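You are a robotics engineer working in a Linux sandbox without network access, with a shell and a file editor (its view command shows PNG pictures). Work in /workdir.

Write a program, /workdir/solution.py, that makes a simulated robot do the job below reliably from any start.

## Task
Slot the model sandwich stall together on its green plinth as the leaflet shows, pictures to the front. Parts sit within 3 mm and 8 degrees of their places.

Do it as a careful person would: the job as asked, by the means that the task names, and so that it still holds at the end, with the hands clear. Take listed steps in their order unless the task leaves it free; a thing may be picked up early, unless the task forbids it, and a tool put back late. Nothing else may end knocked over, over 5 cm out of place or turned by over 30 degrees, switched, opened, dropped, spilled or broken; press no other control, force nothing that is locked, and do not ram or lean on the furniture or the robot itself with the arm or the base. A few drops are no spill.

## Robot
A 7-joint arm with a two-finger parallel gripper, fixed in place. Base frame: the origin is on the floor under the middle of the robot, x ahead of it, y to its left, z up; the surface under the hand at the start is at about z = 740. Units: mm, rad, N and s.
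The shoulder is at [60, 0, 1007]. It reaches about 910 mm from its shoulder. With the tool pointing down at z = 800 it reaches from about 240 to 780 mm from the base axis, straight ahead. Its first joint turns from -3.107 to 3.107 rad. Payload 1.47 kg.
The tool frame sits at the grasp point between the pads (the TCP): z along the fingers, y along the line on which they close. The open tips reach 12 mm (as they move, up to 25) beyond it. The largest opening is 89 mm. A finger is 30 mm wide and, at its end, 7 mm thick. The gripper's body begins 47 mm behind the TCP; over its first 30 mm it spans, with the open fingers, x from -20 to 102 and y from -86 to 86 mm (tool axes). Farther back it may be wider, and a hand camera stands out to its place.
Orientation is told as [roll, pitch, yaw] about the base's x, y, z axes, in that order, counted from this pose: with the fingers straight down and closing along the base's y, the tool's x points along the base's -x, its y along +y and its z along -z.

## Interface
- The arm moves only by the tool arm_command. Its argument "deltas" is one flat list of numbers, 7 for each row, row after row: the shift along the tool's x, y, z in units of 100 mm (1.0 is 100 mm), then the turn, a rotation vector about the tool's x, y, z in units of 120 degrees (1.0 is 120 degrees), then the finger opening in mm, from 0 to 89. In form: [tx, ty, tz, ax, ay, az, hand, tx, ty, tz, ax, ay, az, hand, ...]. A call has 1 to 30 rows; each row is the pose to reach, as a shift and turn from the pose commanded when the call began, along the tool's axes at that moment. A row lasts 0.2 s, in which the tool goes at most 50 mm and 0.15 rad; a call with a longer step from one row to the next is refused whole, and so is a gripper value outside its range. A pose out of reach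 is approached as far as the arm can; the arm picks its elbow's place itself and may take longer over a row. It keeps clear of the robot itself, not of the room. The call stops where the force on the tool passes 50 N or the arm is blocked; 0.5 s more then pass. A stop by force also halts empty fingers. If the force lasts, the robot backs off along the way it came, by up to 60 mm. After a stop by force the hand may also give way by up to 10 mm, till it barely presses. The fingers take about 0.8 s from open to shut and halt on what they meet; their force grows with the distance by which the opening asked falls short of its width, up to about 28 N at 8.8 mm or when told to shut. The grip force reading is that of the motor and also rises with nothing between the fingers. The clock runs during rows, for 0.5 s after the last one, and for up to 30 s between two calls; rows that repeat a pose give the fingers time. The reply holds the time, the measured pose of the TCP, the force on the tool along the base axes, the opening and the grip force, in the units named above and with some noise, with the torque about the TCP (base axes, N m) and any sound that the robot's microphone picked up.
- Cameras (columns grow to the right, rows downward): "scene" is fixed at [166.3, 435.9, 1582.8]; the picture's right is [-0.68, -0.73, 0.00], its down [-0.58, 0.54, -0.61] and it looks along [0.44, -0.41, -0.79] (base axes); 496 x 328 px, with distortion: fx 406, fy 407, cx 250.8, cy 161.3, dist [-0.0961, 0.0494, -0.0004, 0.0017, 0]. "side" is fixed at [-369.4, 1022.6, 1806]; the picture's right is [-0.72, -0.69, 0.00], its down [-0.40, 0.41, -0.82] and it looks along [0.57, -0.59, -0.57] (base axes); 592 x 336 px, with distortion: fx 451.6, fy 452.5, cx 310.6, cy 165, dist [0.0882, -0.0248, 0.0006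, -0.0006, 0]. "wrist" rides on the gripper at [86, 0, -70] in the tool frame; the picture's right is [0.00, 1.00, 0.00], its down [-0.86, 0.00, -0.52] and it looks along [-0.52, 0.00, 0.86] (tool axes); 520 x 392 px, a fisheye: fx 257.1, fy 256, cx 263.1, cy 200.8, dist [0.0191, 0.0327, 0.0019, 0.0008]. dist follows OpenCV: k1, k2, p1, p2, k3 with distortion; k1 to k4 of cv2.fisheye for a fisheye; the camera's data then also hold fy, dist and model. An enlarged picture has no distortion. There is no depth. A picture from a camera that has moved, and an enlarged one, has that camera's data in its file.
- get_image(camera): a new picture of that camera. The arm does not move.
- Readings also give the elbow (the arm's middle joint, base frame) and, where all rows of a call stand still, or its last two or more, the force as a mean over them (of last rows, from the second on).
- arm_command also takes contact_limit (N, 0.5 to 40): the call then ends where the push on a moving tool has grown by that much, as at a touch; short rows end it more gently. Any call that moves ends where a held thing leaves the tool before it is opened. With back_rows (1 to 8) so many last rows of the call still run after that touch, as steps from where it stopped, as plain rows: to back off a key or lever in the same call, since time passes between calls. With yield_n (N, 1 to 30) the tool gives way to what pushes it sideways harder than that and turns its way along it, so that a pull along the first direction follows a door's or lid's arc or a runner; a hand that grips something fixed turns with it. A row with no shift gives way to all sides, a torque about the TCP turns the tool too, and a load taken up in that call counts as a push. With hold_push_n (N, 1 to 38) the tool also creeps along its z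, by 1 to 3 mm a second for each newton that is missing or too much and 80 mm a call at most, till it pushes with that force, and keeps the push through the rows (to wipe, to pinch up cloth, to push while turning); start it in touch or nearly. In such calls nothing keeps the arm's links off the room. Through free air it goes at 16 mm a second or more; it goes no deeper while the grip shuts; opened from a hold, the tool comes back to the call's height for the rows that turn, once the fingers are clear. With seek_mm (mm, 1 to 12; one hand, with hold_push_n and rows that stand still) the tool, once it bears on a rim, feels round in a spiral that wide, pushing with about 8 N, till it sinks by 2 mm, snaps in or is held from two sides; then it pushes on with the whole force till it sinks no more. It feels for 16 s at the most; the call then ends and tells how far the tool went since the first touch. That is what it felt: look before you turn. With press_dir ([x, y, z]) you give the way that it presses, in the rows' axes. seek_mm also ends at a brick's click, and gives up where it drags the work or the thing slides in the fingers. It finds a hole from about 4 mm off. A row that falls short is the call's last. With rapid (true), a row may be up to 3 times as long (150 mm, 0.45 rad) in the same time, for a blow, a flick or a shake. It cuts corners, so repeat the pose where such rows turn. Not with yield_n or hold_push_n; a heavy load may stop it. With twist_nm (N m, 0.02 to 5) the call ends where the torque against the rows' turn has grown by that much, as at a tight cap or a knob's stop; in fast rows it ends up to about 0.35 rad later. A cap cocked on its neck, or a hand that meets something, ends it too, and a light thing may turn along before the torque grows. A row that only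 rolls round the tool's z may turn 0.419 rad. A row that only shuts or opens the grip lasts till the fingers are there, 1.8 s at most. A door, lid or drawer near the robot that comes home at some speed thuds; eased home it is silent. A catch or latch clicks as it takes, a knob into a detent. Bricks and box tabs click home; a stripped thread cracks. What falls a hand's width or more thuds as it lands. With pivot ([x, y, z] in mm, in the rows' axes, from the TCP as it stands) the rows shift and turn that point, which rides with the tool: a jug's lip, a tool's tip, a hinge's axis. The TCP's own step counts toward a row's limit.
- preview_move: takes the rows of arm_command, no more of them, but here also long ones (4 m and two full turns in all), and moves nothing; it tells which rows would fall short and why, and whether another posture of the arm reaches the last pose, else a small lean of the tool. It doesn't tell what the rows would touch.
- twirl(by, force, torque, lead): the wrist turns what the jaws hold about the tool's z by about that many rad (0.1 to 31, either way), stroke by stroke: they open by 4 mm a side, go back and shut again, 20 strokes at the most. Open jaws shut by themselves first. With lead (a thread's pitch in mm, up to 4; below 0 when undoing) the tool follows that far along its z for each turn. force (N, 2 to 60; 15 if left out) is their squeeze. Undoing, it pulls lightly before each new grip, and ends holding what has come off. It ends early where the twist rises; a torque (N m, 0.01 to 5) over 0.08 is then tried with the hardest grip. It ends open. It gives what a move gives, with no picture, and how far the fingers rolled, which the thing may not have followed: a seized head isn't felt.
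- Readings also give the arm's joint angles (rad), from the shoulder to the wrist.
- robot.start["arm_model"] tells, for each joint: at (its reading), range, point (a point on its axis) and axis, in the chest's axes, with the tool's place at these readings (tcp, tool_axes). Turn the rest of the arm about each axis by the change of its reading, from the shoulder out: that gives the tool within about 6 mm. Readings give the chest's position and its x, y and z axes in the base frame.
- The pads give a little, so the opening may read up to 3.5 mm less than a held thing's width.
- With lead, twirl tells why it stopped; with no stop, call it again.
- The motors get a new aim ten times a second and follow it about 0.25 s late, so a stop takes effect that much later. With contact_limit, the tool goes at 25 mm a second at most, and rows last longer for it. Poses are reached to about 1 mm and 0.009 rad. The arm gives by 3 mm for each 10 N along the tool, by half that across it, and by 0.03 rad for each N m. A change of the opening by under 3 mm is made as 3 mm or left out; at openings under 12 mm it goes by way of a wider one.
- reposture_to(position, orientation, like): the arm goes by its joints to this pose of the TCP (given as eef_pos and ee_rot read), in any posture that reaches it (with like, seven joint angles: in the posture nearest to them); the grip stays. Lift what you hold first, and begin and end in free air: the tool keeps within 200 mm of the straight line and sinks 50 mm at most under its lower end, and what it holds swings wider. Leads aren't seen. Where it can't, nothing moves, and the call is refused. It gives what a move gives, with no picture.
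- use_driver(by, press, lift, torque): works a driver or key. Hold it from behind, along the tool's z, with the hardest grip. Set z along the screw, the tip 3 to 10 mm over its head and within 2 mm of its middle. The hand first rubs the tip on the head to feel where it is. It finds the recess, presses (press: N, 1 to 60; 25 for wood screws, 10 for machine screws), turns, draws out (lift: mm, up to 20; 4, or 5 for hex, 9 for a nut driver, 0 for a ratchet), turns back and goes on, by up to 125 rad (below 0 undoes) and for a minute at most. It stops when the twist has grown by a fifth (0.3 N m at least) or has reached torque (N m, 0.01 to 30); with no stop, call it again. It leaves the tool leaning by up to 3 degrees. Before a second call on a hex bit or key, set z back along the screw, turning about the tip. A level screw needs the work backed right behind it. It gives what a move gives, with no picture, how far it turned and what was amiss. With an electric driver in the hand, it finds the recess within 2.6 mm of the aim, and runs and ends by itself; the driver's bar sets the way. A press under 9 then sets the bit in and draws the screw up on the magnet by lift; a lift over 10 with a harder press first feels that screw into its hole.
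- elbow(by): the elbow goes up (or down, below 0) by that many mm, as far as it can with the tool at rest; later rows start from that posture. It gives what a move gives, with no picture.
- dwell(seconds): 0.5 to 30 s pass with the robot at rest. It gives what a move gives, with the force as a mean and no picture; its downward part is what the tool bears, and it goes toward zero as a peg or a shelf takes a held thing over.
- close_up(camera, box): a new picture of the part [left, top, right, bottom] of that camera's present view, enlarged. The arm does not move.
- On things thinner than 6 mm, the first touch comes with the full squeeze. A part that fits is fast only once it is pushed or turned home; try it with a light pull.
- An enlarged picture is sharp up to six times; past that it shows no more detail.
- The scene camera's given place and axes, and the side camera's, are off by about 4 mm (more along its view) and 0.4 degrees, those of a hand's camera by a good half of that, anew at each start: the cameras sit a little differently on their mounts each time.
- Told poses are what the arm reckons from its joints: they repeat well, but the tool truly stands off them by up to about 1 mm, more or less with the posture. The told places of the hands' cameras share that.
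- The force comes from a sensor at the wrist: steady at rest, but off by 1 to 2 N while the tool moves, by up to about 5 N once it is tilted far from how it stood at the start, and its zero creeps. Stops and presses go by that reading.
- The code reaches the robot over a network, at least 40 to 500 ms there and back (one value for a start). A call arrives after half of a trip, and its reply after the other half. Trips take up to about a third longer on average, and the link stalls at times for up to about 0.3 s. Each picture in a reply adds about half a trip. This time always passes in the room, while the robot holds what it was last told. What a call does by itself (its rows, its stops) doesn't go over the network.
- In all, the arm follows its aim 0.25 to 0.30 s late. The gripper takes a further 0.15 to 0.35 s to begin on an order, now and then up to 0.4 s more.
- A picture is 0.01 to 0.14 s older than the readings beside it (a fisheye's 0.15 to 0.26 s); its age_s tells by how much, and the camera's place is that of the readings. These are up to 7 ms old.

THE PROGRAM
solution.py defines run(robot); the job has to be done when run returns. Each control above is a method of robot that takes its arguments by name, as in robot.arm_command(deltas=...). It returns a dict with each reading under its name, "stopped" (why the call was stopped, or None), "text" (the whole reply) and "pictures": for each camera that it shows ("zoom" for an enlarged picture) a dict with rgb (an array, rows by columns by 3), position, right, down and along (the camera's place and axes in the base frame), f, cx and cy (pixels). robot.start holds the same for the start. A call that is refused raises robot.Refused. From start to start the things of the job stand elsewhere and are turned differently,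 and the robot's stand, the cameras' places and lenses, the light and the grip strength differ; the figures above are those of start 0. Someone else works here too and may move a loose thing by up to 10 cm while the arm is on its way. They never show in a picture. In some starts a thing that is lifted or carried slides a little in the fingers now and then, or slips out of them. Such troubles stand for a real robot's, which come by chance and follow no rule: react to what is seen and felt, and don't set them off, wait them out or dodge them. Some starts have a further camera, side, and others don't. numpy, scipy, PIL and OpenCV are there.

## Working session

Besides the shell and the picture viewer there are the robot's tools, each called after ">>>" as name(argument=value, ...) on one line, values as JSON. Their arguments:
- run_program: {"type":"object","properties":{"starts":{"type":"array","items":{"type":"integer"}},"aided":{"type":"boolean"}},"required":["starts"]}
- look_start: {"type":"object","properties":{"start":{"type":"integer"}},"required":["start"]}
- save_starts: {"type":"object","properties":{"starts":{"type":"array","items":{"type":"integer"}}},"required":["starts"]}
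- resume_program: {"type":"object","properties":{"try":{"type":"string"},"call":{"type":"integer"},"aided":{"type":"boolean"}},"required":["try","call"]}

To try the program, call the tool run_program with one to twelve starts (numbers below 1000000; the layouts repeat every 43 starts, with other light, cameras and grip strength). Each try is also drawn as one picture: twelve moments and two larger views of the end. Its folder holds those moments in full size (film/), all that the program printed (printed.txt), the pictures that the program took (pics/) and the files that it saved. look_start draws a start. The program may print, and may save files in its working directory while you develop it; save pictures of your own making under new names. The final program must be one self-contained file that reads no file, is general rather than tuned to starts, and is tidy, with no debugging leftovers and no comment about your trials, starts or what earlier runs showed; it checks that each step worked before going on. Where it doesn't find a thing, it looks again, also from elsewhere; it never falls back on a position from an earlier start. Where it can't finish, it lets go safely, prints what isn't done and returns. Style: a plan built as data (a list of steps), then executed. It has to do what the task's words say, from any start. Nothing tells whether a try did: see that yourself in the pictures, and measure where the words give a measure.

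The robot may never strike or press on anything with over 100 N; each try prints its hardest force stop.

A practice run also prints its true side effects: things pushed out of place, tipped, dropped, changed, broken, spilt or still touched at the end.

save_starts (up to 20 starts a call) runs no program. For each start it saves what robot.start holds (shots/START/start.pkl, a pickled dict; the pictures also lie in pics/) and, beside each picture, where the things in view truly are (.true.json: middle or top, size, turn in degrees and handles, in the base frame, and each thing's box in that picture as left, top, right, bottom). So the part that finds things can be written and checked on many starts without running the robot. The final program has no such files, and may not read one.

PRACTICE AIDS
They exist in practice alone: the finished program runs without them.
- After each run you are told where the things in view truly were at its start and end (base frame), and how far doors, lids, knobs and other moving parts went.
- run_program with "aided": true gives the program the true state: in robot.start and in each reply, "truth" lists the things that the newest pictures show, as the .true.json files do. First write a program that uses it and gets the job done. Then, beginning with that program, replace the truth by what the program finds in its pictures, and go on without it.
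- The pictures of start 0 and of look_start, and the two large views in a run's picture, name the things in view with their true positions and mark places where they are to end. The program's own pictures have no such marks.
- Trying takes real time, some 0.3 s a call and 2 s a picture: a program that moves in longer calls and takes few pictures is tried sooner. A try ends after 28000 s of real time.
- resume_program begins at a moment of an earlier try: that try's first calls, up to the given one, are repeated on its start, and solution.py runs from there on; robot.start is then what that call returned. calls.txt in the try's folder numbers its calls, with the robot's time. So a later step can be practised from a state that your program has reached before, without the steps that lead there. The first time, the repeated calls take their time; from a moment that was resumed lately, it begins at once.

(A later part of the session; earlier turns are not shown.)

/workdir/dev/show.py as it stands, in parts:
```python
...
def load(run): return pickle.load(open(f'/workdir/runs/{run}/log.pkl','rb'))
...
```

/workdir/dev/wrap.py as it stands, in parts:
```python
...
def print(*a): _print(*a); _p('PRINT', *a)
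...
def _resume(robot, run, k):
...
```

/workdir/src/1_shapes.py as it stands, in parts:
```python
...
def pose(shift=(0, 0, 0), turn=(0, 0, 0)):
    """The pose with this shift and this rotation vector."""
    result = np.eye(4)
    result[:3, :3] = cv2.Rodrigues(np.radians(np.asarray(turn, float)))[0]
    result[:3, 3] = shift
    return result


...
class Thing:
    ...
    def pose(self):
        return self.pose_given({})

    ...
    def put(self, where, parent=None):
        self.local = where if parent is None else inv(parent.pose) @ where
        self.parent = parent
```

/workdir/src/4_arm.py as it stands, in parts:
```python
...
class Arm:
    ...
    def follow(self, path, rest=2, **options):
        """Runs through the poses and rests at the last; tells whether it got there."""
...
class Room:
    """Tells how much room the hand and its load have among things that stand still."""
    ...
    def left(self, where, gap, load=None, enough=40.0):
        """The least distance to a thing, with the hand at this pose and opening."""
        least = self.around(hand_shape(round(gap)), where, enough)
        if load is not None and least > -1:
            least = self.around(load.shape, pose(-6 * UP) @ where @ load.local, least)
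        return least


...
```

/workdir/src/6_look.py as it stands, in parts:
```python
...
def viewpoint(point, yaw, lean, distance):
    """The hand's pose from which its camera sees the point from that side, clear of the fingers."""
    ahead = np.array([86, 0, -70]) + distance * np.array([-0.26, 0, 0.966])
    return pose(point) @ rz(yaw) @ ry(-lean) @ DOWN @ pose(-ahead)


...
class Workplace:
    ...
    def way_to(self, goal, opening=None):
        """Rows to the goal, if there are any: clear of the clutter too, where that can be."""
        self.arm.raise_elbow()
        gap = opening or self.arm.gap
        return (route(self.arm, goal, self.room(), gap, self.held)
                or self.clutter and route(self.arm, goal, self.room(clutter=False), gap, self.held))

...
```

```bash
cd /workdir; cat src/5_plan.py src/7_hold.py
```

```text
# ---------------------------------------------------------------- the plan

@dataclass(eq=False)
class Step:
    """One picture of the leaflet."""
    part: str
    onto: tuple         # the things that take it
    place: tuple        # where it ends, in the plinth's frame
    turns: tuple        # the ways it may face
    depth: float        # how far it slides in
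    aside: tuple        # where it waits for a look at both halves of the joint
    holds: tuple        # where the pads may take it: (x, z, width), the best first
    play: tuple = (0.8, 0.3)    # how far off along its x and y it still goes in
    bevel: tuple = (1.5, 0)     # how much farther off it is caught by a bevel
    home: tuple = (-3.0, 1.8)   # between which heights over its place it is in
    rest: np.ndarray = field(default_factory=pose)      # its pose there, if not upright


ANY = tuple(range(0, 360, 15))
PLAN = [
    Step("back wall", ("plinth",), (-40, 45, 0), (0,), 10, (0, -9),
         ((0, 60, 3), (15, 60, 3), (-15, 60, 3))),
    Step("left wall", ("plinth",), (-86.5, 21.5, 0), (-90, 90), 10, (-13, -4), ((0, 63, 3),)),
    Step("right wall", ("plinth",), (6.5, 21.5, 0), (90, -90), 10, (13, -4), ((0, 63, 3),)),
    Step("dotted panel", ("plinth",), (-40, -2, 0), (0,), 10, (0, -10),
         ((0, 24, 3), (0, 28, 3), (0, 32, 3))),
    Step("counter", ("dotted panel",), (-40, -2, 32), (0,), 6, (0, -24), ((0, 5, 24),)),
    Step("roof", ("left wall", "right wall"), (-40, 17.5, 74), (0,), 6, (0, -45),
         ((0, 13, 13), (0, 14.3, 13)), (0.6, 1.1), (0, 1.5)),
    Step("sign", ("roof",), (-40, 17.5, 87.5), (0,), 10, (0, -10), ((0, 20, 3),)),
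    Step("dark tree", ("plinth",), (66, 28, 0), (0,), 10, (0, -9), ((0, 44, 3), (0, 52, 3))),
    Step("pale tree", ("dark tree",), (66, 28, 0), (90, -90), 72, (0, -14),
         ((20.5, 50, 3), (-20.5, 50, 3)), (0.5, 0.8), (0, 1)),
    Step("table", ("plinth",), (58, -31, 0), ANY, 10, (0, -26),
         ((0, 23, 34), (0, 1.5, 22)), (0.8, 0.8), (1, 1)),
    Step("parasol", ("table",), (58, -31, 7), ANY, 20, (0, -12), ((0, 56, 46),),
         (1.5, 1.5), (1.5, 1.5)),
    Step("chalkboard", ("plinth",), (-78, -42, 0), (0,), 10, (0, -9),
         ((0, 30, 3), (-4, 39, 3))),
]
STEPS = {step.part: step for step in PLAN}

# The height on each thing at which it takes another part.
MOUTHS = {"dotted panel": 38, "left wall": 80, "right wall": 80, "roof": 13.5, "dark tree": 50, "table": 27}

# The slots in which a plate may be stood for a new grip: (thing, place, way it runs, length).
SLOTS = ([("board", (*HOLDERS[name][:2], 0), 0, tab + 0.5) for name, tab in TABS.items()]
         + [("plinth", step.place, step.turns[0], TABS[step.part] + 0.5)
            for step in PLAN if step.onto == ("plinth",) and step.part in TABS])


def parkings(name):
    """Steps that stand a plate in a slot: upright, on its side or on a corner, with what that costs."""
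    for spin, cost in {0: 0, 90: 20, -90: 20, 78: 30, -78: 30, 102: 30, -102: 30}.items():
        x, _, z = apply(ry(spin), SHAPES[name].fixed_marks[:, :3]).T
        sunk = x[z < z.min() + 9.5]
        rest = at(-(sunk.min() + sunk.max()) / 2, 0, -10 - z.min()) @ ry(spin)
        for base, place, turn, length in SLOTS if name in TABS else ():
            spare = length - np.ptp(sunk)
            if spare > 0:
                yield cost, Step(name, (base,), place, (turn, turn + 180), 10, (0, -9), (),
                                 (0.6 + spare / 2, 0.3), home=(-9, 4), rest=rest)


# ---------------------------------------------------------------- holding

@dataclass(eq=False)
class Grip:
    """Where the hand is in the frame of the part that it holds, and how wide that is.

    A grip by a flat part's edges tells the pose in which the fingertips are 3 mm off its near face,
    and the shift that takes them on to its far face. It is gentle, as the pads overlap so little.
    In a skew grip the hand comes more upright than a leaning plate, and the pads draw that straight.
    """
    hand: np.ndarray
    width: float
    cost: float
    reach: np.ndarray = field(default_factory=lambda: np.zeros(3))
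    skew: float = 0

    def entry(self):
        return self.hand @ about(self.pads, rx(self.skew))

    @property
    def pads(self):
        return (tip_of(self.width) - 8) * UP

    @property
    def by_edges(self):
        return self.reach.any()

    @property
    def opening(self):
        return self.width + (10 if self.width < 10 else 12) + abs(self.skew) / 4

    @property
    def shut(self):
        return self.width - 5 if self.by_edges else 0

    def holds(self, gap):
        return gap > max(self.shut + min(1.2, 0.45 * self.width), self.width - 5)


def face_grips(holds, tilts, insets, cost, plane=np.eye(4)):
    """Grips that close along the plane's y at the ranked holds, with the tips that far past them."""
    for (rank, (x, z, width)), tilt, inset, flip in itertools.product(holds, tilts, insets, (0, 180)):
        hand = plane @ at(x, 0, z) @ ry(tilt) @ rz(flip) @ DOWN @ at(0, 0, inset - tip_of(width))
        yield Grip(hand, width, cost + 12 * rank - 3 * inset)


def edge_grips(name):
    """Grips by the edges of a part that lies flat, on either face."""
    plane, thickness = SLABS.get(name, (np.eye(4), 3))
    leans = (0, 25, -25, 38, -38, 45, -45, 52, -52, 58, -58)
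    for (rank, (x, z, angle, width)), lean, face, flip in itertools.product(
            enumerate(EDGE_HOLDS[name]), leans, (0, 180), (90, 270)):
        for side in {x, -x}:
            over = plane @ at(side, 0, z) @ ry(angle) @ rx(face) @ at(0, -3 - thickness / 2, 0)
            turn = rx(lean - 90) @ rz(flip)
            corner = 13.5 * np.sign(round(turn[1, 0], 3))
            yield Grip(over @ turn @ at(-corner, 0, -tip_of(width)), width, 40 + 8 * rank,
                       over[:3, 1] * (3 + thickness))


def rim_grips(name):
    """Grips by the faces of a flat part, just inside its rim, all round it."""
    plane, thickness = SLABS.get(name, (np.eye(4), 3))
    shape = SHAPES[name]
    middle = apply(inv(plane), shape.centre) * (1, 0, 1)
    for angle in np.radians(range(0, 360, 45)):
        line = middle + np.outer(np.arange(70), (np.cos(angle), 0, np.sin(angle)))
        inside = np.flatnonzero(shape.distance(apply(plane, line)) < -1.4)
        if len(inside) and inside[-1] > 9:
            x, _, z = line[inside[-1] - 9]
            yield from face_grips([(0, (x, z, thickness))], range(0, 360, 15), (8,), 45, plane)


def valance_grips():
    """Grips by the roof's valance, which stands up when the roof lies on its back."""
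    for x, tilt in itertools.product((-40, 0, 40), range(120, 241, 15)):
        z = -2.2 - 13.5 * abs(np.sin(np.radians(tilt)))
        yield from face_grips([(0, (x, z, 1.5))], (tilt,), (0,), 60, at(0, -28.75, 0))


@functools.lru_cache(maxsize=None)
def grips_for(step):
    """The ways to hold a part. It costs extra if the camera would look down on the parasol."""
    shape = SHAPES[step.part]
    if shape.profile:
        grips = list(face_grips(enumerate(step.holds), range(0, 181, 10), (11, 8, 5.5), 0))
    else:
        grips = [*face_grips(enumerate(step.holds), range(-50, 51, 5), (8,), 0), *rim_grips(step.part)]
        grips += [Grip(grip.hand, grip.width, grip.cost + 30, skew=skew)
                  for grip in grips for skew in (-18, 18)]
        grips += edge_grips(step.part)
    if step.part == "roof":
        grips += valance_grips()
    for grip in grips:
        if step.part == "parasol" and grip.hand[1, 1] > 0:
            grip.cost += 0.5 * angle_between(grip.hand[:3, 2], -UP)
    alone = Room([Thing(step.part, shape, np.eye(4))])
    return [grip for grip in grips
            if alone.left(pose(grip.reach) @ grip.entry, grip.opening, enough=3) > 1.5]


def pinched(part, grip):
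    """The held part's pose in the hand once the pads have centred and squared it."""
    local = part.local
    point = apply(grip.hand, grip.pads)
    spot = apply(local, point) * (1, 0, 1)
    if part.shape.profile:
        squared = swing(local[:3, 2], local[:3, 2] * (1, 0, 1)) @ local
    else:
        squared = swing(local[:3, :3] @ grip.hand[:3, 1], np.array([0, 1.0, 0])) @ local
    return pose(spot - apply(squared, point)) @ squared


def rolls_of(shape, where):
    """The poses that a part may as well be taken to have: a round one's, rolled about its axis."""
    if not shape.profile:
        return [where]
    if abs(where[2, 2]) < 0.98:
        where = where @ rz(np.degrees(np.arctan2(where[2, 1], where[2, 0])))
    rolls = [where @ rz(roll) for roll in ANY]
    return sorted((r for r in rolls if abs(r[2, 1]) < 0.3), key=lambda r: round(abs(r[2, 1]), 1))


def way_out(room, where, gap):
    """The shift, along the fingers or straight up, on which the open hand has the more room."""
    ways = (-40 * where[:3, 2], 40 * UP)
    rooms = [min(room.left(pose(way * share) @ where, gap, enough=6) for share in (0.25, 0.5, 1))
             for way in ways]
    return ways[1] if rooms[1] > rooms[0] + 0.5 else ways[0]


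def suits(chain, room, where, grip, lift, margin):
    """Whether the hand has room to open and close at this pose and can go up from it."""
    states = (0, grip.opening), (lift / 2, grip.opening), (0, grip.width)
    return (where[2, 2] < -0.3 and where[2, 0] > -0.72
            and all(room.left(pose(UP * z) @ where, gap, enough=margin + 1) > margin for z, gap in states)
            and all(chain.solve(pose(UP * z) @ where) is not None for z in (lift, 0)))


def star(*lengths):
    """The null vector, then level ones of each length in eight directions."""
    return [np.zeros(3)] + [rz(way)[:3, 0] * length for length in lengths for way in range(0, 360, 45)]


def lowest(points):
    """The middle of the lowest of the points."""
    return points[points[:, 2] < points[:, 2].min() + 0.5].mean(0)


def fingertips(spot, heading):
    """Poses of the shut hand, the upright ones first, whose lowest point is at that spot."""
    for lean, yaw in itertools.product(star(15, 28, 40), (90, 270, 0, 180)):
        turn = pose(turn=lean) @ rz(heading + yaw) @ DOWN
        yield pose(spot - lowest(apply(turn, hand_shape(0).skin))) @ turn


@dataclass(eq=False)
class Halt:
    """Where a part may be left: the pose in which it rests, and that in which it is let go."""
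    rest: np.ndarray
    where: np.ndarray = None
    cost: float = 0
    step: Step = None       # the joint that takes it there; on the bench there is none
    turn: float = 0


class Ways:
    """Plans how a part gets to its place: at once, or with new grips at one or two stopovers."""

    def __init__(self, job, step):
        self.job, self.step, self.part, self.chain = job, step, job.things[step.part], job.arm.chain
        self.rooms = [job.room(self.part)] + [job.room(self.part, clutter=False)] * bool(job.clutter)
        for name in ("take", "leave", "leads_on", "starts"):
            setattr(self, name, functools.cache(getattr(self, name)))

    def halts_at(self, step, cost=0):
        for turn in step.turns:
            goal = self.job.goal_of(step, turn)
            yield Halt(goal, goal, cost, step, turn)

    def bench_halts(self):
        """The stopovers at the two best spots before the board: near by, and away from other things."""
        job, shape = self.job, self.part.shape
        points = job.floor_at(apply(job.board.pose, corners(range(-200, 201, 50), (-235,), (0,))))
        others = [other for other in job.present() + job.clutter if other is not self.part]
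        room = distance_to(others, points + 8 * UP)
        order = np.argsort(norm(points - self.part.centre, axis=1) - 10 * np.minimum(room, 100))
        for rank, (stopover, rest) in enumerate(STOPOVERS[self.part.name].items()):
            pairs = zip(lying(shape, [rest], 30), lying(shape, [stopover], 30))
            for point, (rest, where) in itertools.product(points[order[:2]], pairs):
                yield Halt(pose(point) @ rest, pose(point + 4 * UP) @ where, 60 + 2 * rank)

    def ends(self):
        return list(self.halts_at(self.step))

    def stopovers(self):
        """The free slots and the spots on the bench where the part has not yet been left in vain."""
        part = self.part
        halts = [halt for cost, parking in parkings(part.name) for halt in self.halts_at(parking, cost)
                 if self.rooms[0].around(part.shape, pose(15 * UP) @ halt.where, 4) > 3]
        halts += self.bench_halts()
        for halt in halts:
            halt.cost += 0.04 * norm(halt.where[:2, 3]) + 0.05 * apart(halt.where, part.pose)[1]
        return [halt for halt in halts if self.is_new(halt.where)]

    def is_new(self, where):
        """Whether the part has not been left, nor the fingers set to it, near that pose before."""
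        return all(max(np.divide(apart(where, used), (60, 25))) > 1 for used in self.job.used[self.part])

    def take(self, halt, grip, room, margin):
        """The pose in which the part, resting there, can be taken with the grip, or None."""
        if grip.skew and abs((halt.rest @ grip.entry)[2, 1]) > abs((halt.rest @ grip.hand)[2, 1]) - 0.02:
            return None
        deep = pose(0.6 * grip.reach) @ grip.entry
        for roll in rolls_of(self.part.shape, halt.rest):
            if (suits(self.chain, room, roll @ grip.entry, grip, 30, margin)
                    and room.left(roll @ deep, grip.opening, enough=1) > 0.5):
                return roll
        return None

    def leave(self, halt, grip, room, margin):
        """Whether the part, held with the grip, can be left there."""
        lift = halt.step.depth + 8 if halt.step else 21
        return suits(self.chain, room, halt.where @ pose(grip.reach) @ grip.hand, grip, lift, margin)

    def leads_on(self, halt, stops):
        """Whether the part gets from the halt to its place with that many stopovers."""
        return any(self.moves([grip for grip in grips_for(self.step) if not grip.skew], halt, stops, (2,)))

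    def moves(self, grips, start, stops, margins):
        """Each grip, pose and next halt for a way with that many stopovers, the best first.

        The start is None if the part is held already. Less room, and more lean of the hand, cost extra.
        """
        def leans(poses, hands):
            return np.degrees(np.arccos(np.clip(-np.array(poses)[:, 2] @ np.array(hands)[..., 2].T, -1, 1)))

        halts, shape = self.stopovers if stops else self.ends, self.part.shape
        first = leans(rolls_of(shape, start.rest), [grip.entry for grip in grips]).min(0) if start else 0
        second = leans([halt.where for halt in halts], [grip.hand for grip in grips])
        steepest = np.array([[56 if halt.step and not shape.profile else 72] for halt in halts])
        if start is None and self.job.balks > 1:
            steepest[[halt.step is not None for halt in halts]] = -1
        cost = np.add.outer([halt.cost for halt in halts],
                            [grip.cost + 25 * self.job.misses[self.part, grip.width] for grip in grips])
        cost = cost + np.where((first > 72) | (second > steepest), np.inf, 0.7 * np.hypot(first, second))
        levels = [(15 * k, self.rooms[0], margin) for k, margin in enumerate(margins)]
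        levels += [(200, room, margins[-1]) for room in self.rooms[1:]]
        cost = np.add.outer([level[0] for level in levels], cost).round()
        order = np.argsort(cost, axis=None, kind="stable")[:np.isfinite(cost).sum()]
        for i, j, k in zip(*np.unravel_index(order, cost.shape)):
            level, halt, grip = levels[i][1:], halts[j], grips[k]
            if stops or self.leave(halt, grip, *level):
                taken = self.take(start, grip, *level) if start else self.part.pose
                if (taken is not None and self.leave(halt, grip, *level)
                        and (not stops or self.leads_on(halt, stops - 1))):
                    yield grip, taken, halt

    def plans(self, grips, start, margins):
        """The best first moves of the ways with no, one and two stopovers."""
        for stops in range(3):
            yield from itertools.islice(self.moves(grips, start, stops, margins), 12)

    def shifts(self):
        """Level shifts along which nothing is in the part's way, those into the open first."""
        job, part, found = self.job, self.part, []
        standing = Room([other for other in job.present() + job.clutter
                         if other not in (part, job.board, job.plinth)])
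        for heading in range(0, 360, 30):
            for length in range(10, 101, 10):
                shift = rz(heading)[:3, 0] * length
                if self.rooms[-1].around(part.shape, pose(shift + 2.5 * UP) @ part.pose, 1) < 0:
                    break
                room = standing.around(part.shape, pose(shift) @ part.pose, 70)
                step_down = np.ptp(job.floor_at([part.centre, part.centre + 1.3 * shift])[:, 2])
                cost = 0.15 * (length + abs(norm((part.centre + shift)[:2]) - 500)) + step_down - room
                found += [(cost, heading, length)] * (length in (30, 60, 100))
        return [(heading, length) for _, heading, length in sorted(found)]

    def starts(self, heading, offset):
        """The poses, 4 mm up, in which shut fingers have room behind the part, that far off its middle.

        With no offset they are over the part, if it lies flat.
        """
        part, alone, way = self.part, Room([self.part]), rz(heading)[:3, 0]
        skin, across, found = apply(part.pose, part.shape.skin), np.cross(UP, way), []
        low, high = skin[:, 2].min(), skin[:, 2].max()
        if offset is not None:
            foot = np.r_[part.centre[:2], low] + offset * np.ptp(skin @ across) * across
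            for start in fingertips(foot, heading):
                while (free := alone.left(start, 0, enough=4)) < 2.5:
                    start = pose(-way * (3 - free)) @ start
                if part.shape.distance(apply(inv(part.pose) @ start, [tip_of(0) * UP]))[0] < 22:
                    found.append(pose(4 * UP) @ start)
        elif high - low < 8:
            found += fingertips(np.r_[part.centre[:2], high + 4] - 8 * way, heading)
        return [start for start in found if self.is_new(start) and self.is_clear(start)]

    def is_clear(self, where):
        return self.rooms[-1].left(where, 0, enough=3) > 2

    def pushes(self):
        """The shifts that shut fingers can give the part, their start, and whether they press on it."""
        offsets = (0, None, 0.2, -0.2, 0.35, -0.35)
        for offset, (heading, length) in itertools.product(offsets, self.shifts()):
            way = rz(heading)[:3, 0]
            for start in self.starts(heading, offset):
                path = [pose(way * gone) @ start for gone in range(0, length + 5, 8)]
                if (all(self.is_clear(where) for where in path)
                        and all(self.chain.solve(where) is not None for where in (start, path[-1]))):
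                    yield way * length, start, offset is None
                    break
```

```bash
cd /workdir; cat dev/ex.py dev/rv.py dev/res.py dev/ts.sh dev/judge.py dev/wrap.py; cat build.sh; ls runs | tail -30; nproc
```

```text
# offline replay of examine():  job, views = replay(RUN, snap#, [view idx], name)
from rv import *
def load_job(L, k):
    s = L['snaps'][k]
    class R: start = L['start']
    job = Job(R); arm = job.arm; T = job.things | {'hand': job.hand, 'surroundings': job.backdrop, 'backdrop': job.backdrop}
    for n, (loc, par) in s['things'].items(): T[n].local = None if loc is False else loc; T[n].parent = T.get(par)
    job.lost = {T[n] for n in s['lost']}; job.held = T.get(s['held']); job.grip = s['grip'] and Grip(**{k: v for k, v in s['grip'].items() if k not in ('by_edges', 'entry')})
    job.haunts = {T[n]: h for n, h in s['haunts'].items()}; job.clutter = [Thing('clutter', Shape(c), np.eye(4)) for c in s['clutter']]
    arm.hand.local = s['hand']; arm.joints = s['joints']; arm.gap = s['gap']; arm.opening = s['opening']; job.wrist.local = s['wrist']; arm.hand.shape = hand_shape(round(arm.gap))
    for i, known in s.get('earlier', []):
        v = View(L['views'][i]['lens'], job.wrist, job.hand); v.known = {T[n]: p for n, p in known.items()}; v.hand_shape = hand_shape(round(L['views'][i]['gap'])); job.earlier.append(v)
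    return job
def view_of(job, L, i, thing=None, point=None):
    d = L['views'][i]; job.hand.local = d['hand']; job.hand.shape = hand_shape(round(d['gap'])); v = View(d['lens'], job.wrist, job.hand)
    if thing: v.alike = likeness(v, thing, point, job.others(thing), [o for o in job.earlier if thing in o.known])
    return v
def grey(a): return np.ascontiguousarray(np.repeat((np.clip(a, 0, 1) * 255).astype(np.uint8)[::-1, ::-1, None], 3, 2))
# python3 dev/rv.py RUN cols size fit#...   overlays of logged fits
from lib import *
import os
def getlog(run):
    d=[x for x in sorted(glob.glob('/workdir/runs/*')) if os.path.basename(x).startswith(run)][0]; return pickle.load(open(d+'/log.pkl','rb'))
def rebuild(L,k,when='post',vi=-1):
    f=L['fits'][k]; v=L['views'][f['views'][vi]]; P=f[when][vi]
    hand=Thing('hand',hand_shape(round(v['gap']*2)/2),v['hand']); cam=Thing(v['camera'],None,P[v['camera']])
    T={n:Thing(n,SHAPES[n],p.copy()) for n,p in P.items() if n in SHAPES}; T['hand']=hand
    return View(v['lens'],cam,hand),T,f
if __name__=='__main__':
    L=getlog(sys.argv[1]); ims=[]
    for a in sys.argv[4:]:
        if a[0]=='v': ims.append((a,np.ascontiguousarray(L['views'][int(a[1:])]['lens']['rgb'][::-1,::-1] if L['views'][int(a[1:])]['camera']=='wrist' else L['views'][int(a[1:])]['lens']['rgb']))); continue
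        k,_,vi=a.lstrip('p').partition('.'); v,T,f=rebuild(L,int(k),'pre' if a[0]=='p' else 'post',int(vi or -1))
        im=overlay(v,[T[n] for n in f['shown']],list(T.values()))
        ims.append((f"{a} {f['shown'][0]} {f['q']:.2f}",np.ascontiguousarray(im[::-1,::-1] if v.camera.name=='wrist' else im)))
    mosaic(ims,int(sys.argv[2]),int(sys.argv[3]))

def run(robot):
    import re, glob
    here = np.array(robot.dwell(seconds=0.5)['eef_pos']); found = []
    for name, call, more in CASES:
        pos = snap = None
        for l in open(glob.glob(f'/workdir/runs/{name}')[0] + '/trace.txt'):
            m = re.match(r'\[(\d+) \d+\] (.*)', l)
            if not m: continue
            if int(m[1]) > call: break
            if m[2].startswith('@'): pos = np.array(re.search(r'\[([^\]]*)\]', m[2])[1].split(), float)
            if m[2].startswith('snap#') and 'withdraw' not in m[2]: snap = int(m[2].split()[0][5:]), int(m[1])
        found.append((norm(pos - here), name, call, more, snap))
    _, name, call, more, (k, at_call) = min(found)
    job = _resume(robot, name, k); print('resumed', name, k)
    if at_call < call: job.recover()
    left = [s for s in PLAN if job.things[s.part].parent is not job.plinth]
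    job.doubt = True
    for step in left[:more]:
        if not job.persist(job.do, step): print('FAILED', step.part); break
    else: job.persist(job.inspect)
    job.persist(job.withdraw)
#!/bin/bash
# ts.sh RUN [from-regex] [n] : very short trace
grep -v "fit#\|    off\|@arm\|@elb\|snap#\|PATTERN\|^[^ ]* [^ ]* >> \(examine\|sight\|find\|fetch\|seat\|inspect\|recover\|pick\)\|<< inspect" /workdir/runs/$1/trace.txt | awk "/${2:-INJECT|left the tool}/{f=1} f" | sed 's/array//g; s/np.float64//g; s/np.True_/T/; s/np.False_/F/; s/  */ /g' | cut -c1-${W:-140} | head -${3:-60}
# python3 dev/judge.py RUNPREFIX : troubles, time and calls per try
import glob,sys,re
for d in sorted(glob.glob(f'/workdir/runs/{sys.argv[1]}_*')):
    L=[l.strip() for l in open(d+'/printed.txt')]
    print(d.split('/')[-1], ' | '.join(l.replace('Trouble: ','')[:70] for l in L))


# ======== development wrapper (never in the final file)
import pickle as _pk, time as _tm, traceback as _tb
np.set_printoptions(precision=2, suppress=True, linewidth=200)
_print = print
_LOG = []; _S = {'n': 0, 't': 0}
def _six(T): return np.r_[T[:3, 3], turn_of(T)]
def _p(*a):
    with open('trace.txt', 'a') as f: _print(f"[{_S['n']} {_S['t']:.0f}]", *a, file=f)
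def _snap(things, view): return {t.name: view.where(t).copy() for t in things if t.local is not None}
_fit0 = fit
def fit(views, shown, free, things):
    before = {t: t.local.copy() for t in free}
    things0 = things; things = list(things) + [t for t in shown if t not in things]
    pre = [(_snap(things + [v.camera], v)) for v in views]
    q = _fit0(views, shown, free, things0)
    k = len(_LOG)
    _LOG.append(dict(views=[v.idx for v in views], shown=[t.name for t in shown], free={t.name: s for t, s in free.items()},
                     pre=pre, post=[_snap(things + [v.camera], v) for v in views], q=q, call=_S['n']))
    _p(f"  fit#{k} v{[v.idx for v in views]} q={q:.2f}", *[f"{t.name}:{_six(inv(pose(pivot_of(t))) @ inv(before[t]) @ t.local @ pose(pivot_of(t)))}" for t in free])
    return q
_VIEWS = []
_vi = View.__init__
def _vinit(self, picture, camera, hand):
    _vi(self, picture, camera, hand); self.idx = len(_VIEWS)
    _VIEWS.append(dict(lens=dict(picture), camera=camera.name, campose=camera.pose.copy(), hand=hand.pose.copy(), gap=_S.get('gap', 89), truth=_S.get('truth'), call=_S['n']))
View.__init__ = _vinit
def _truth(T):
    job = _S.get('job'); T = T['things'] if isinstance(T, dict) else T; out = []
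    for t in T:
        if 'centre' not in t or 'yaw' not in t: continue
        c = np.array(t['centre'])
        near = [x for x in job.present() if x.name.split()[-1] in t['name'].split() and (x.name.split()[0] in t['name'] or 'side wall' in t['name'] and x.name != 'back wall')] if job else []
        if not near: continue
        x = min(near, key=lambda x: norm(x.centre - c)); e = x.centre - c
        if x is job.held or norm(e) > 3.5 and x.name != 'board': out.append(f"{x.name}{'*' * (x is job.held)} true{c} y{t['yaw']} t{t.get('tilt')} err{e.round(1)}")
    if out: _p('   TRUTH', '; '.join(out))
class _Robot:
    def __init__(s, r): s.r = r; s.start = r.start; s.Refused = r.Refused
    def __getattr__(s, name):
        f = getattr(s.r, name)
        def call(**k):
            _S['n'] += 1; L = f(**k)
            if 'time' in L: _S['t'] = L['time']
            if L.get('truth') and name == 'close_up': _truth(L['truth']); _S['truth'] = L['truth']
            if 'eef_pos' in L:
                _S['gap'] = L['finger_gap']; d = k.get('deltas', [0] * 7)
                _p('@' + name[:3], len(d) // 7, *[f'{a[:4]}={b}' for a, b in k.items() if a != 'deltas'], np.array(L['eef_pos']), np.degrees(L['ee_rot']).round(1), 'F', np.array(L['ft_force']), 'g', L['finger_gap'], L['grip_force'], 'j3', L['joint angles'][2], (L['stopped'] or '')[:60],
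                   ' | '.join(l for l in L['text'].split('\n') if not l.startswith(('time', 'eef', 'ee_', 'ft_', 'moment', 'finger_', 'grip_', 'joint', 'elbow', 'chest', 'mean', 'stopped', 'truth', 'stops so')))[:200])
            return L
        return call
def _trace(cls, name, show):
    f = getattr(cls, name)
    def g(self, *a, **k):
        _p('>>', name, *[getattr(x, 'part', getattr(x, 'name', '')) for x in a][:1]); t0 = _tm.process_time()
        r = f(self, *a, **k)
        if show: _p('<<', name, show(self, r, *a), f'cpu {_tm.process_time() - t0:.1f}')
        return r
    setattr(cls, name, g)
_trace(Workplace, 'calibrate', lambda s, r: (_six(inv(s.arm.mount) @ s.wrist.local), _six(s.plinth.pose)))
_trace(Job, 'fetch', lambda s, r, *a: r and (_six(s.grip.hand @ DOWN).round(0), s.grip.width, s.grip.by_edges))
_trace(Job, 'nudge', lambda s, r, st, part: part.centre)
_trace(Job, 'seat', lambda s, r, st, *a: (r, st.onto, st.place, turn_of(st.rest).round(0)))
_trace(Job, 'straighten', lambda s, r, *a: r)
_trace(Job, 'inspect', lambda s, r: '; '.join(f"{t.name} {(apply(t.local, t.shape.centre) - apply(s.place_of(t.name), t.shape.centre)).round(1)} {angle_between(t.pose[:3, 2], UP):.1f}" for t in s.fitted()))
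_lg = Job.let_go
def _letgo(self, where, *a): _p('   let go: off', _six(inv(where) @ self.held.pose)); return _lg(self, where, *a)
Job.let_go = _letgo
for _n in ('pick', 'put_down', 'check', 'recover', 'sight'): _trace(Job, _n, None)
_trace(Workplace, 'find', lambda s, r, t, *g: (t.centre, round(angle_between(t.pose[:3, 2], UP)), [(c.centre[:2].round(), round(c.shape.radius)) for c in s.clutter]))
_trace(Workplace, 'examine', lambda s, r, t, p, *g: (p, round(r[0], 2), r[1] is not None and apply(r[1], t.shape.centre)))
_cr = Workplace.credence
def _cred(self, views, thing, q): r = _cr(self, views, thing, q); _p(f'    fit# credence {r:.2f}', thing.centre, round(angle_between(thing.pose[:3, 2], UP))); return r
Workplace.credence = _cred
_pt = pattern
def pattern(view, thing, others): r = _pt(view, thing, others); _p('    PATTERN', thing.name, view.idx, np.round(r, 3)); return r
def print(*a): _print(*a); _p('PRINT', *a)
_ji = Job.__init__
def _jinit(self, robot): _ji(self, robot); _S['job'] = self
Job.__init__ = _jinit
_fi = Job.feel_in
def _feel(self, step, part, turn, *a):
    rd = self.arm.read; skin = apply(step.rest, part.shape.skin)
    lead = skin[skin[:, 2] < skin[:, 2].min() + 0.5].mean(0) if step.depth < 30 else 36 * UP
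    def read(L): rd(L); _p('    off' + '!' * bool(L['stopped']), _six(pose(-lead) @ step.rest @ inv(self.goal_of(step, turn)) @ part.pose @ inv(step.rest) @ pose(lead)))
    self.arm.read = read
    try: return _fi(self, step, part, turn, *a)
    finally: del self.arm.read
Job.feel_in = _feel
_SNAPS = []
def _state(job):
    arm = job.arm
    return dict(call=_S['n'], things={n: (t.local is not None and t.local.copy(), t.parent and t.parent.name) for n, t in job.things.items()},
                lost=[t.name for t in job.lost], held=job.held and job.held.name, grip=job.grip and vars(job.grip), haunts={t.name: list(h) for t, h in job.haunts.items()},
                clutter=[c.shape.solids for c in job.clutter], hand=arm.pose.copy(), joints=arm.joints.copy(), gap=arm.gap, opening=arm.opening, wrist=job.wrist.local.copy(),
                trim=arm.trim, scene=arm.cameras['scene'].local, earlier=[(v.idx, {t.name: p for t, p in v.known.items()}) for v in job.earlier])
def _resume(robot, run, k):
    import glob
    L = _pk.load(open(sorted(glob.glob(f'/workdir/runs/{run}*'))[0] + '/log.pkl', 'rb')); s = L['snaps'][k]; now = robot.start
    robot.start = _S['start'] = L['start']; job = Job(robot); arm = job.arm; T = job.things | {'hand': job.hand, 'surroundings': job.backdrop, 'backdrop': job.backdrop}
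    for n, (loc, par) in s['things'].items(): T[n].local = None if loc is False else loc; T[n].parent = T.get(par)
    job.lost = {T[n] for n in s['lost']}; job.held = T.get(s['held']); job.grip = s['grip'] and Grip(**{k: v for k, v in s['grip'].items() if k != 'entry'})
    job.haunts = {T[n]: h for n, h in s['haunts'].items()}; job.clutter = [Thing('clutter', Shape(c), np.eye(4)) for c in s['clutter']]
    arm.opening = s['opening']; job.wrist.local = s['wrist']; arm.trim = s.get('trim', np.eye(4)); arm.cameras['scene'].local = s.get('scene', arm.cameras['scene'].local)
    for i, known in s.get('earlier', []):
        v = View(L['views'][i]['lens'], job.wrist, job.hand); v.known = {T[n]: p for n, p in known.items()}; v.hand_shape = hand_shape(round(L['views'][i]['gap'])); job.earlier.append(v)
    arm.hand.local = s['hand']; arm.read(robot.dwell(seconds=0.5)); return job
def _snapshot(name):
    f = getattr(Job, name)
    def g(self, *a, **k):
        _SNAPS.append(_state(self) | dict(what=name)); _p(f'snap#{len(_SNAPS) - 1}', name); return f(self, *a, **k)
    setattr(Job, name, g)
for _n in ('fetch', 'deliver', 'inspect', 'withdraw'): _snapshot(_n)
_run0 = run
def run(robot):
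    try: _run0(_Robot(robot))
    except BaseException: _print(_tb.format_exc()[-300:]); _p(_tb.format_exc())
    finally:
        _pk.dump(dict(fits=_LOG, views=_VIEWS, snaps=_SNAPS, start={k: v for k, v in _S.get('start', robot.start).items() if k != 'truth'}), open('log.pkl', 'wb')); print('calls', _S['n'], 'time', _S['t'], 'pics', len(_VIEWS), 'cpu', round(_tm.process_time()))
#!/bin/bash
# ./build.sh [final | extra.py]
cd /workdir; cat src/[0-9]*.py > solution.py
if [ "$1" != final ]; then [ -n "$1" ] && cat "$1" >> solution.py; cat dev/wrap.py >> solution.py; fi
python3 -c "import ast;ast.parse(open('/workdir/solution.py').read())" && wc -l solution.py
044_start166
044_start167
044_start171
045_start138
045_start141
045_start151
045_start158
045_start167
045_start171
045_start172
045_start173
045_start175
045_start177
045_start180
045_start196
046_start173
047_start173
048_start173
049_start215
049_start216
049_start220
049_start221
049_start224
049_start227
049_start230
049_start232
049_start233
049_start234
049_start235
049_start237
2
```

```bash
cd /workdir; awk -F'[][ ]' '$2>=136 && $2<=156' runs/049_start230/trace.txt | grep -v "fit#" | cut -c1-230 | head -70; cat runs/049_start230/printed.txt
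```

```text
[137 383] @arm 5 cont=5 [ 337.2 -122.2  777.9] [ -0.1 -38.   59.7] F [-0.4  0.2 -0.6] g 44.1 0.1 j3 -0.644  
[138 384] @arm 3 cont=5 [ 340.1 -120.   774.4] [ -0.6 -37.7  60.1] F [-0.4  0.4 -0.3] g 44.1 0.2 j3 -0.634  
[139 386] @arm 9 cont=2 [ 340.1 -120.1  768.3] [ -0.5 -37.7  60.1] F [-0.1  0.   0.2] g 44.1 0.1 j3 -0.627 stopped in row 7: the force on the tool changed by as much a 
[140 388] @arm 3 [ 340.  -120.   768.4] [ -0.5 -37.7  60.1] F [-0.1  0.2  0. ] g 44.1 0.0 j3 -0.627  
[141 390] @arm 4 [ 339.6 -120.   769.1] [ -0.1 -37.7  59.9] F [-2.1  0.1  3.5] g 32.0 16.5 j3 -0.628  
[142 392] @arm 8 cont=12 [ 339.7 -119.9  792.1] [ -0.3 -37.7  60. ] F [-0.1  0.2 -0.3] g 32.0 15.9 j3 -0.641  
[142 392] << fetch (array([ 43.,  32.,  16.,  36., 105., 105.]), 32, np.True_) cpu 8.6
[142 392] snap#13 deliver
[142 392] >> seat dotted panel
[143 402] @arm 30 [553.3 -95.8 913.9] [  7.7  48.1 177.5] F [ 0.   0.3 -0.2] g 32.0 15.5 j3 0.052  
[144 404] @arm 7 [564.8 -67.1 863.2] [  18.7   50.8 -164.8] F [-0.1  0.4  0.1] g 32.0 16.2 j3 0.059  
[144 404] >> sight dotted panel
[147 407] @arm 5 cont=4 [573.  -66.8 858.9] [  19.6   50.5 -165. ] F [-0.3  0.4 -0.2] g 32.0 16.1 j3 0.056  
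[147 407]     off [-0.4   0.23 20.74 -0.03 -0.   -0.32]
[148 410] @arm 11 cont=2.5 [573.7 -66.3 836.8] [  19.6   50.6 -164.9] F [0.1 0.2 0.4] g 32.0 16.0 j3 0.054 stopped in row 10: the force on the tool changed by as much  
[148 410]     off! [ 0.2  -0.66 -1.31 -0.14 -0.03 -0.2 ]
[148 410]    let go: off [-1.24 -0.58 -0.44 -0.23 -0.03  0.1 ]
[149 412] @arm 4 [573.7 -66.3 836.8] [  19.6   50.6 -164.9] F [ 0.2  0.3 -0.2] g 44.1 0.0 j3 0.054  
[150 415] @arm 8 cont=6 [542.2 -61.3 860.2] [  19.6   50.6 -164.9] F [ 0.   0.3 -0.1] g 44.1 0.0 j3 0.058  
[150 415] << seat (True, ('board',), (200, 5, 0), array([  0., -78.,   0.])) cpu 3.0
[150 415] >> find dotted panel
[150 415] >> examine dotted panel
[151 420] @arm 21 [599.5 -63.2 919. ] [ -0.1 -11.8 -89.9] F [-0.3  0.3 -0.2] g 44.1 0.0 j3 0.161  
[153 425] @arm 16 [611.  -74.  918.2] [   0.3  -12.2 -179.9] F [-0.3  0.1  0.1] g 44.1 0.1 j3 -0.033  
[155 434] @arm 16 [600.9 -83.4 918.1] [ -0.1 -11.9  90.1] F [-0.3  0.2  0. ] g 44.1 0.0 j3 -0.225  
[156 434] << examine (array([600.81, -74.16, 756.03]), np.float64(0.47), array([617.46, -81.11, 802.43])) cpu 17.1
Trouble: the dotted panel has slipped out.
Trouble: the arm stopped on its way (stopped in row 7: the held thing left the tool; the commanded pose is now the measured one).
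Trouble: the dotted panel was not found.
Not fitted: dotted panel, counter, roof, sign, dark tree, pale tree, table, parasol, chalkboard.
calls 400 time 1634.3 pics 151 cpu 728
```

```bash
cd /workdir; sed -n 1,222p src/4_arm.py
```

```text
# ---------------------------------------------------------------- the arm

DOWN = ry(180)


class Chain:
    """The arm's joints, as its model tells them."""

    def __init__(self, start):
        model = start["arm_model"]
        chest = frame(start["chest position"], *start["chest axes"])
        self.zero = np.array(model["at"])
        self.points = apply(chest, model["point"])
        self.axes = unit(np.array(model["axis"]) @ chest[:3, :3].T)
        self.tool = chest @ frame(model["tcp"], *model["tool_axes"])
        self.low, self.high = (np.array(model["range"]) + (0.15, -0.15)).T
        self.low[3] = 0.6

    def forward(self, joints):
        """The tool's pose, and a point on each joint's axis with that axis."""
        where, points, axes = np.eye(4), [], []
        for point, axis, angle in zip(self.points, self.axes, np.degrees(joints - self.zero)):
            points.append(apply(where, point))
            axes.append(where[:3, :3] @ axis)
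            joint = pose(turn=axis * angle)
            joint[:3, 3] = point - joint[:3, :3] @ point
            where = where @ joint
        return where @ self.tool, np.array(points), np.array(axes)

    def solve(self, goal, like=None):
        """Joint angles for a tool pose, or None; like the given ones, or with the elbow up."""
        heading = np.arctan2(*(goal[1::-1, 3] - self.points[0, 1::-1]))
        level = swing(goal[:3, 2], -UP) @ goal
        roll = (heading - np.arctan2(level[1, 0], level[0, 0]) + np.pi) % (2 * np.pi) - np.pi
        joints, low, high = np.array([heading, 0.4, 0, 1.5, 0, 1.2, roll]), self.low, self.high
        if like is not None:
            joints, low, high = like, np.minimum(low, like - 0.1), np.maximum(high, like + 0.1)
        for _ in range(30):
            joints = np.clip(joints, low, high)
            tool, points, axes = self.forward(joints)
            miss = np.r_[goal[:3, 3] - tool[:3, 3], 300 * np.radians(turn_of(goal @ inv(tool)))]
            if norm(miss) < 0.2:
                return joints
            slopes = np.vstack([np.cross(axes, tool[:3, 3] - points).T, 300 * axes.T])
            slopes[:, 2] = 0
            step = np.linalg.solve(slopes.T @ slopes + 30 * np.eye(7), slopes.T @ miss)
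            joints = joints + step * min(1.0, 0.5 / abs(step).max())
        return None


class Arm:
    """Moves the hand, and keeps the thing that stands for it where the hand is."""

    def __init__(self, robot):
        self.robot, self.chain = robot, Chain(robot.start)
        self.hand = Thing("hand")
        self.base = Thing("base", turned([(100, -400), (100, 150)]), pose(self.chain.points[1]))
        self.trim = np.eye(4)
        self.read(robot.start)
        self.opening = min(89.0, self.gap)
        self.lenses = robot.start["pictures"]
        self.cameras = {name: Thing(name, local=told_pose(lens))
                        for name, lens in self.lenses.items()}
        self.mount = inv(self.chain.tool) @ self.cameras["wrist"].local
        self.cameras["wrist"] = Thing("wrist", local=self.mount, parent=self.hand)

    @property
    def pose(self):
        return self.hand.local

    def read(self, reply):
        """Takes in the readings; the trim is what the last picture told of the hand's pose beyond them."""
        self.told = pose(reply["eef_pos"])
        self.told[:3, :3] = Rotation.from_euler("xyz", reply["ee_rot"]).as_matrix() @ DOWN[:3, :3]
        self.hand.local = self.told @ self.trim
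        self.gap = float(reply["finger_gap"])
        self.hand.shape = hand_shape(round(2 * self.gap) / 2)
        self.joints = np.array(reply["joint angles"], float)
        self.stopped = reply["stopped"]

    def call(self, control, **arguments):
        try:
            return getattr(self.robot, control)(**arguments)
        except self.robot.Refused as refusal:
            raise Trouble(f"the robot refused a call ({refusal})") from refusal

    def follow(self, path, rest=2, **options):
        """Runs through the poses and rests at the last; tells whether it got there."""
        path = list(path) + [path[-1]] * rest
        while path:
            back, deltas = inv(self.pose), []
            while path and len(deltas) < 7 * 30 and norm(turn_of(back @ path[0])) < 165:
                goal = path.pop(0)
                step = back @ goal
                deltas += [*step[:3, 3] / 100, *turn_of(step) / 120, self.opening]
            self.read(self.call("arm_command", deltas=[float(d) for d in deltas], **options))
            if self.stopped or max(np.divide(apart(self.pose, goal), (15, 4))) > 1:
                return False
        return True

    def line(self, goal, step=12.0, **options):
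        """Goes straight to a pose, by that many mm a row."""
        distance, angle = apart(self.pose, goal)
        count = int(np.ceil(max(distance / step, angle / 5, 1)))
        return self.follow([between(self.pose, goal, (k + 1) / count) for k in range(count)],
                           **options)

    def shift(self, by, **options):
        return self.line(pose(by) @ self.pose, **options)

    def raise_elbow(self):
        """Brings the elbow back on top if it has drifted to one side."""
        shoulder, elbow, wrist = self.chain.forward(self.joints)[1][1::2]
        if abs((elbow - shoulder) @ unit(np.cross(UP, wrist - shoulder))) > 70:
            self.read(self.call("elbow", by=200))

    def fingers(self, opening):
        self.opening = float(np.clip(opening, 0, 89))
        self.follow([self.pose], rest=3)

    def look(self, points, camera="wrist"):
        """An enlarged picture that takes in the points."""
        lens = self.lenses[camera]
        spots = pixels(lens, apply(inv(self.cameras[camera].pose), points))
        size = np.array(lens["rgb"].shape[1::-1])
        low, high = np.clip(spots.min(0), 0, size), np.clip(spots.max(0), 0, size)
        half = np.minimum(max(*(high - low) / 2, size[0] / 12), size / 2)
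        middle = np.clip((low + high) / 2, half, size - half)
        box = [int(round(v)) for v in (*(middle - half), *(middle + half))]
        picture = self.call("close_up", camera=camera, box=box)["pictures"]["zoom"]
        if camera == "wrist":
            self.hand.local = told_pose(picture) @ inv(self.mount)
            self.trim = inv(self.told) @ self.hand.local
        return View(picture, self.cameras[camera], self.hand)


class Room:
    """Tells how much room the hand and its load have among things that stand still."""

    def __init__(self, things):
        self.obstacles = [(thing.shape, thing.pose) for thing in things]

    def around(self, shape, where, enough):
        """The least distance from a shape at that pose to a thing, or enough if it is more."""
        least = enough
        for other, place in self.obstacles:
            there = inv(place) @ where
            if shape.distance(apply(inv(there), [other.centre]))[0] - other.radius < least:
                least = min(least, other.distance(apply(there, shape.skin)).min(),
                            shape.distance(apply(inv(there), other.skin)).min())
                if least < -1:
                    break
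        return least

    def left(self, where, gap, load=None, enough=40.0):
        """The least distance to a thing, with the hand at this pose and opening."""
        least = self.around(hand_shape(round(gap)), where, enough)
        if load is not None and least > -1:
            least = self.around(load.shape, pose(-6 * UP) @ where @ load.local, least)
        return least


def ladder(chain, where, like):
    """Heights and joint angles on the way up from a pose, with the wrist drawn in as far as reach needs."""
    inward, draw, rungs = -unit(where[:3, 3] * (1, 1, 0)), 0, []
    spare = max(0.0, 20 + np.degrees(np.arcsin(where[:3, 2] @ inward)))
    for rise in (15, 30, 55, 80, 110, 150, 200, 260):
        for draw in range(draw, 200 + int(5 * spare), 10):
            lean = min(draw / 5, spare)
            goal = pose(turn=np.cross(UP, inward) * lean) @ where
            goal[:3, 3] = where[:3, 3] + UP * rise + inward * (draw - 5 * lean)
            joints = chain.solve(goal, like)
            if joints is not None:
                rungs.append((where[2, 3] + rise, joints))
                break
    return rungs


def rows_through(chain, stops, room, gap, load, margin):
    """Rows along straight lines in joint space, shorter near things, or None if too near."""
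    ends = [chain.forward(joints)[0] for joints in (stops[0], stops[-1])]
    tight = [min(4.0, room.left(end, gap, load)) - 1.0 for end in ends]
    rows = [ends[0]]
    for a, b in zip(stops, stops[1:]):
        share = 0.0
        pace = max(np.multiply(apart(chain.forward(a)[0], chain.forward(b)[0]), (1.2, 6)).max(),
                   300 * abs(b - a).max(), 1e-6)
        free = room.left(rows[-1], gap, load)
        while share < 1:
            share = min(1.0, share + np.clip(1.1 * free, 7, 40) / pace)
            rows.append(chain.forward(a + share * (b - a))[0])
            free = room.left(rows[-1], gap, load)
            near = (t + margin / 70 * apart(rows[-1], end)[0] for t, end in zip(tight, ends))
            if free < min(margin, *near):
                return None
    return rows[1:]


def route(arm, goal, room, gap, load):
    """Rows that take the hand to the goal over whatever is in the way, or None."""
    joints = arm.chain.solve(goal)
    if joints is None:
        return None
    up, down = ladder(arm.chain, arm.pose, arm.joints), ladder(arm.chain, goal, joints)[::-1]
    heights = [0] + sorted(height for height, _ in up + down)
    for margin, top in itertools.product((16, 7, 2.5, 0.5), heights):
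        stops = [arm.joints, *(rung for height, rung in up + down if height <= top), joints]
        rows = rows_through(arm.chain, stops, room, gap, load, margin)
        if rows:
            return evened([arm.pose, *rows[:-1], goal])
    return None


def evened(path):
    """The path after its first pose, with no step too long for a row."""
    rows = []
    for a, b in zip(path, path[1:]):
        count = int(np.ceil(max(*np.divide(apart(a, b), (45, 8)), 1)))
        rows += [between(a, b, (k + 1) / count) for k in range(count)]
    return rows
```

```bash
cd /workdir; ls runs/049_start230 runs/049_start230/film; sed -n 140,158p runs/049_start230/calls.txt | cut -c1-200; awk -F'[][ ]' '$2>=144 && $2<=147' runs/049_start230/trace.txt | grep "fit#" | cut -c1-200
```

```text
runs/049_start230:
calls.txt
film
film.png
log.pkl
pics
printed.txt
solution.py
trace.txt

runs/049_start230/film:
00_0s.png
01_43s.png
02_99s.png
03_154s.png
04_218s.png
05_351s.png
06_566s.png
07_788s.png
08_991s.png
09_1168s.png
10_1448s.png
11_1634s.png
140 387.6 s arm_command
141 389.5 s arm_command
142 391.9 s arm_command
143 401.9 s arm_command
144 404.1 s arm_command
145 404.3 s close_up
146 404.6 s close_up
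147 407.3 s arm_command
148 409.9 s arm_command
149 411.9 s arm_command
150 414.7 s arm_command
151 419.9 s arm_command
152 420.1 s close_up
153 425.3 s arm_command
154 425.5 s close_up
155 433.9 s arm_command
156 434.1 s close_up
157 451.3 s arm_command
158 453.0 s arm_command
[145 404]   fit#115 v[46] q=0.00 board:[0. 0. 0. 0. 0. 0.]
[145 404]   fit#116 v[46] q=0.00 board:[0. 0. 0. 0. 0. 0.]
[145 404]   fit#117 v[46] q=0.00 board:[0. 0. 0. 0. 0. 0.]
[146 404]   fit#118 v[47] q=1.00 scene:[-0.07 -0.16  0.02 -0.   -0.   -0.  ]
[146 404]   fit#119 v[47] q=0.82 board:[ 0.22 -0.18  0.    0.    0.   -0.07]
[146 404]   fit#120 v[46, 47] q=0.91 dotted panel:[-0.27  0.01 -0.19  0.09 -0.3   0.13]
[146 404]   fit#121 v[46, 47] q=0.91 dotted panel:[ 3.48 -0.04  0.61  0.09 -0.3   0.11]
[146 404]   fit#122 v[46, 47] q=0.88 dotted panel:[ 6.05 -0.33  1.51  0.11 -0.42 -0.01]
[146 404]   fit#123 v[46, 47] q=0.56 dotted panel:[ 2.31 -2.17  2.58  0.52 -1.9  -0.68]
```

```bash
cd /workdir; cat > /tmp/e1.py <<'EOF'

def run(robot):
    job = _resume(robot, '049_start230', 13); arm = job.arm
    L = _pk.load(open('/workdir/runs/049_start230/log.pkl', 'rb'))
    part = job.held; job.held = None
    f = [f for f in L['fits'] if f['call'] >= 152 and 'dotted panel' in f['shown']][0]
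    part.put(f['pre'][0]['dotted panel']); job.lost.add(part); arm.opening = 44
    def truth():
        r = robot.get_image(camera='scene')
        T = r['truth']; T = T['things'] if isinstance(T, dict) else T
        print([(t['name'][:12], t['centre'], t.get('yaw')) for t in T if 'centre' in t and any(w in t['name'] for w in ('board', 'panel', 'plinth')) and 'chalk' not in t['name']])
    truth()
    print('part', part.centre, part.pose.round(2).tolist())
    point = np.array([600.81, -74.16, 756.03])
    goal = viewpoint(point, -90, 12, 170 + 0.8 * (part.shape.radius + 35))
    rows = job.way_to(goal)
    print(len(rows), goal[:3, 3])
    alone = Room([part])
    print([round(alone.left(r, 44), 1) for r in rows])
    for k in range(0, len(rows), 4):
        arm.follow(rows[k:k + 4], rest=1); print(k, arm.pose[:3, 3].round(), arm.stopped); truth()
EOF
./build.sh /tmp/e1.py
```

```text
2432 solution.py
```

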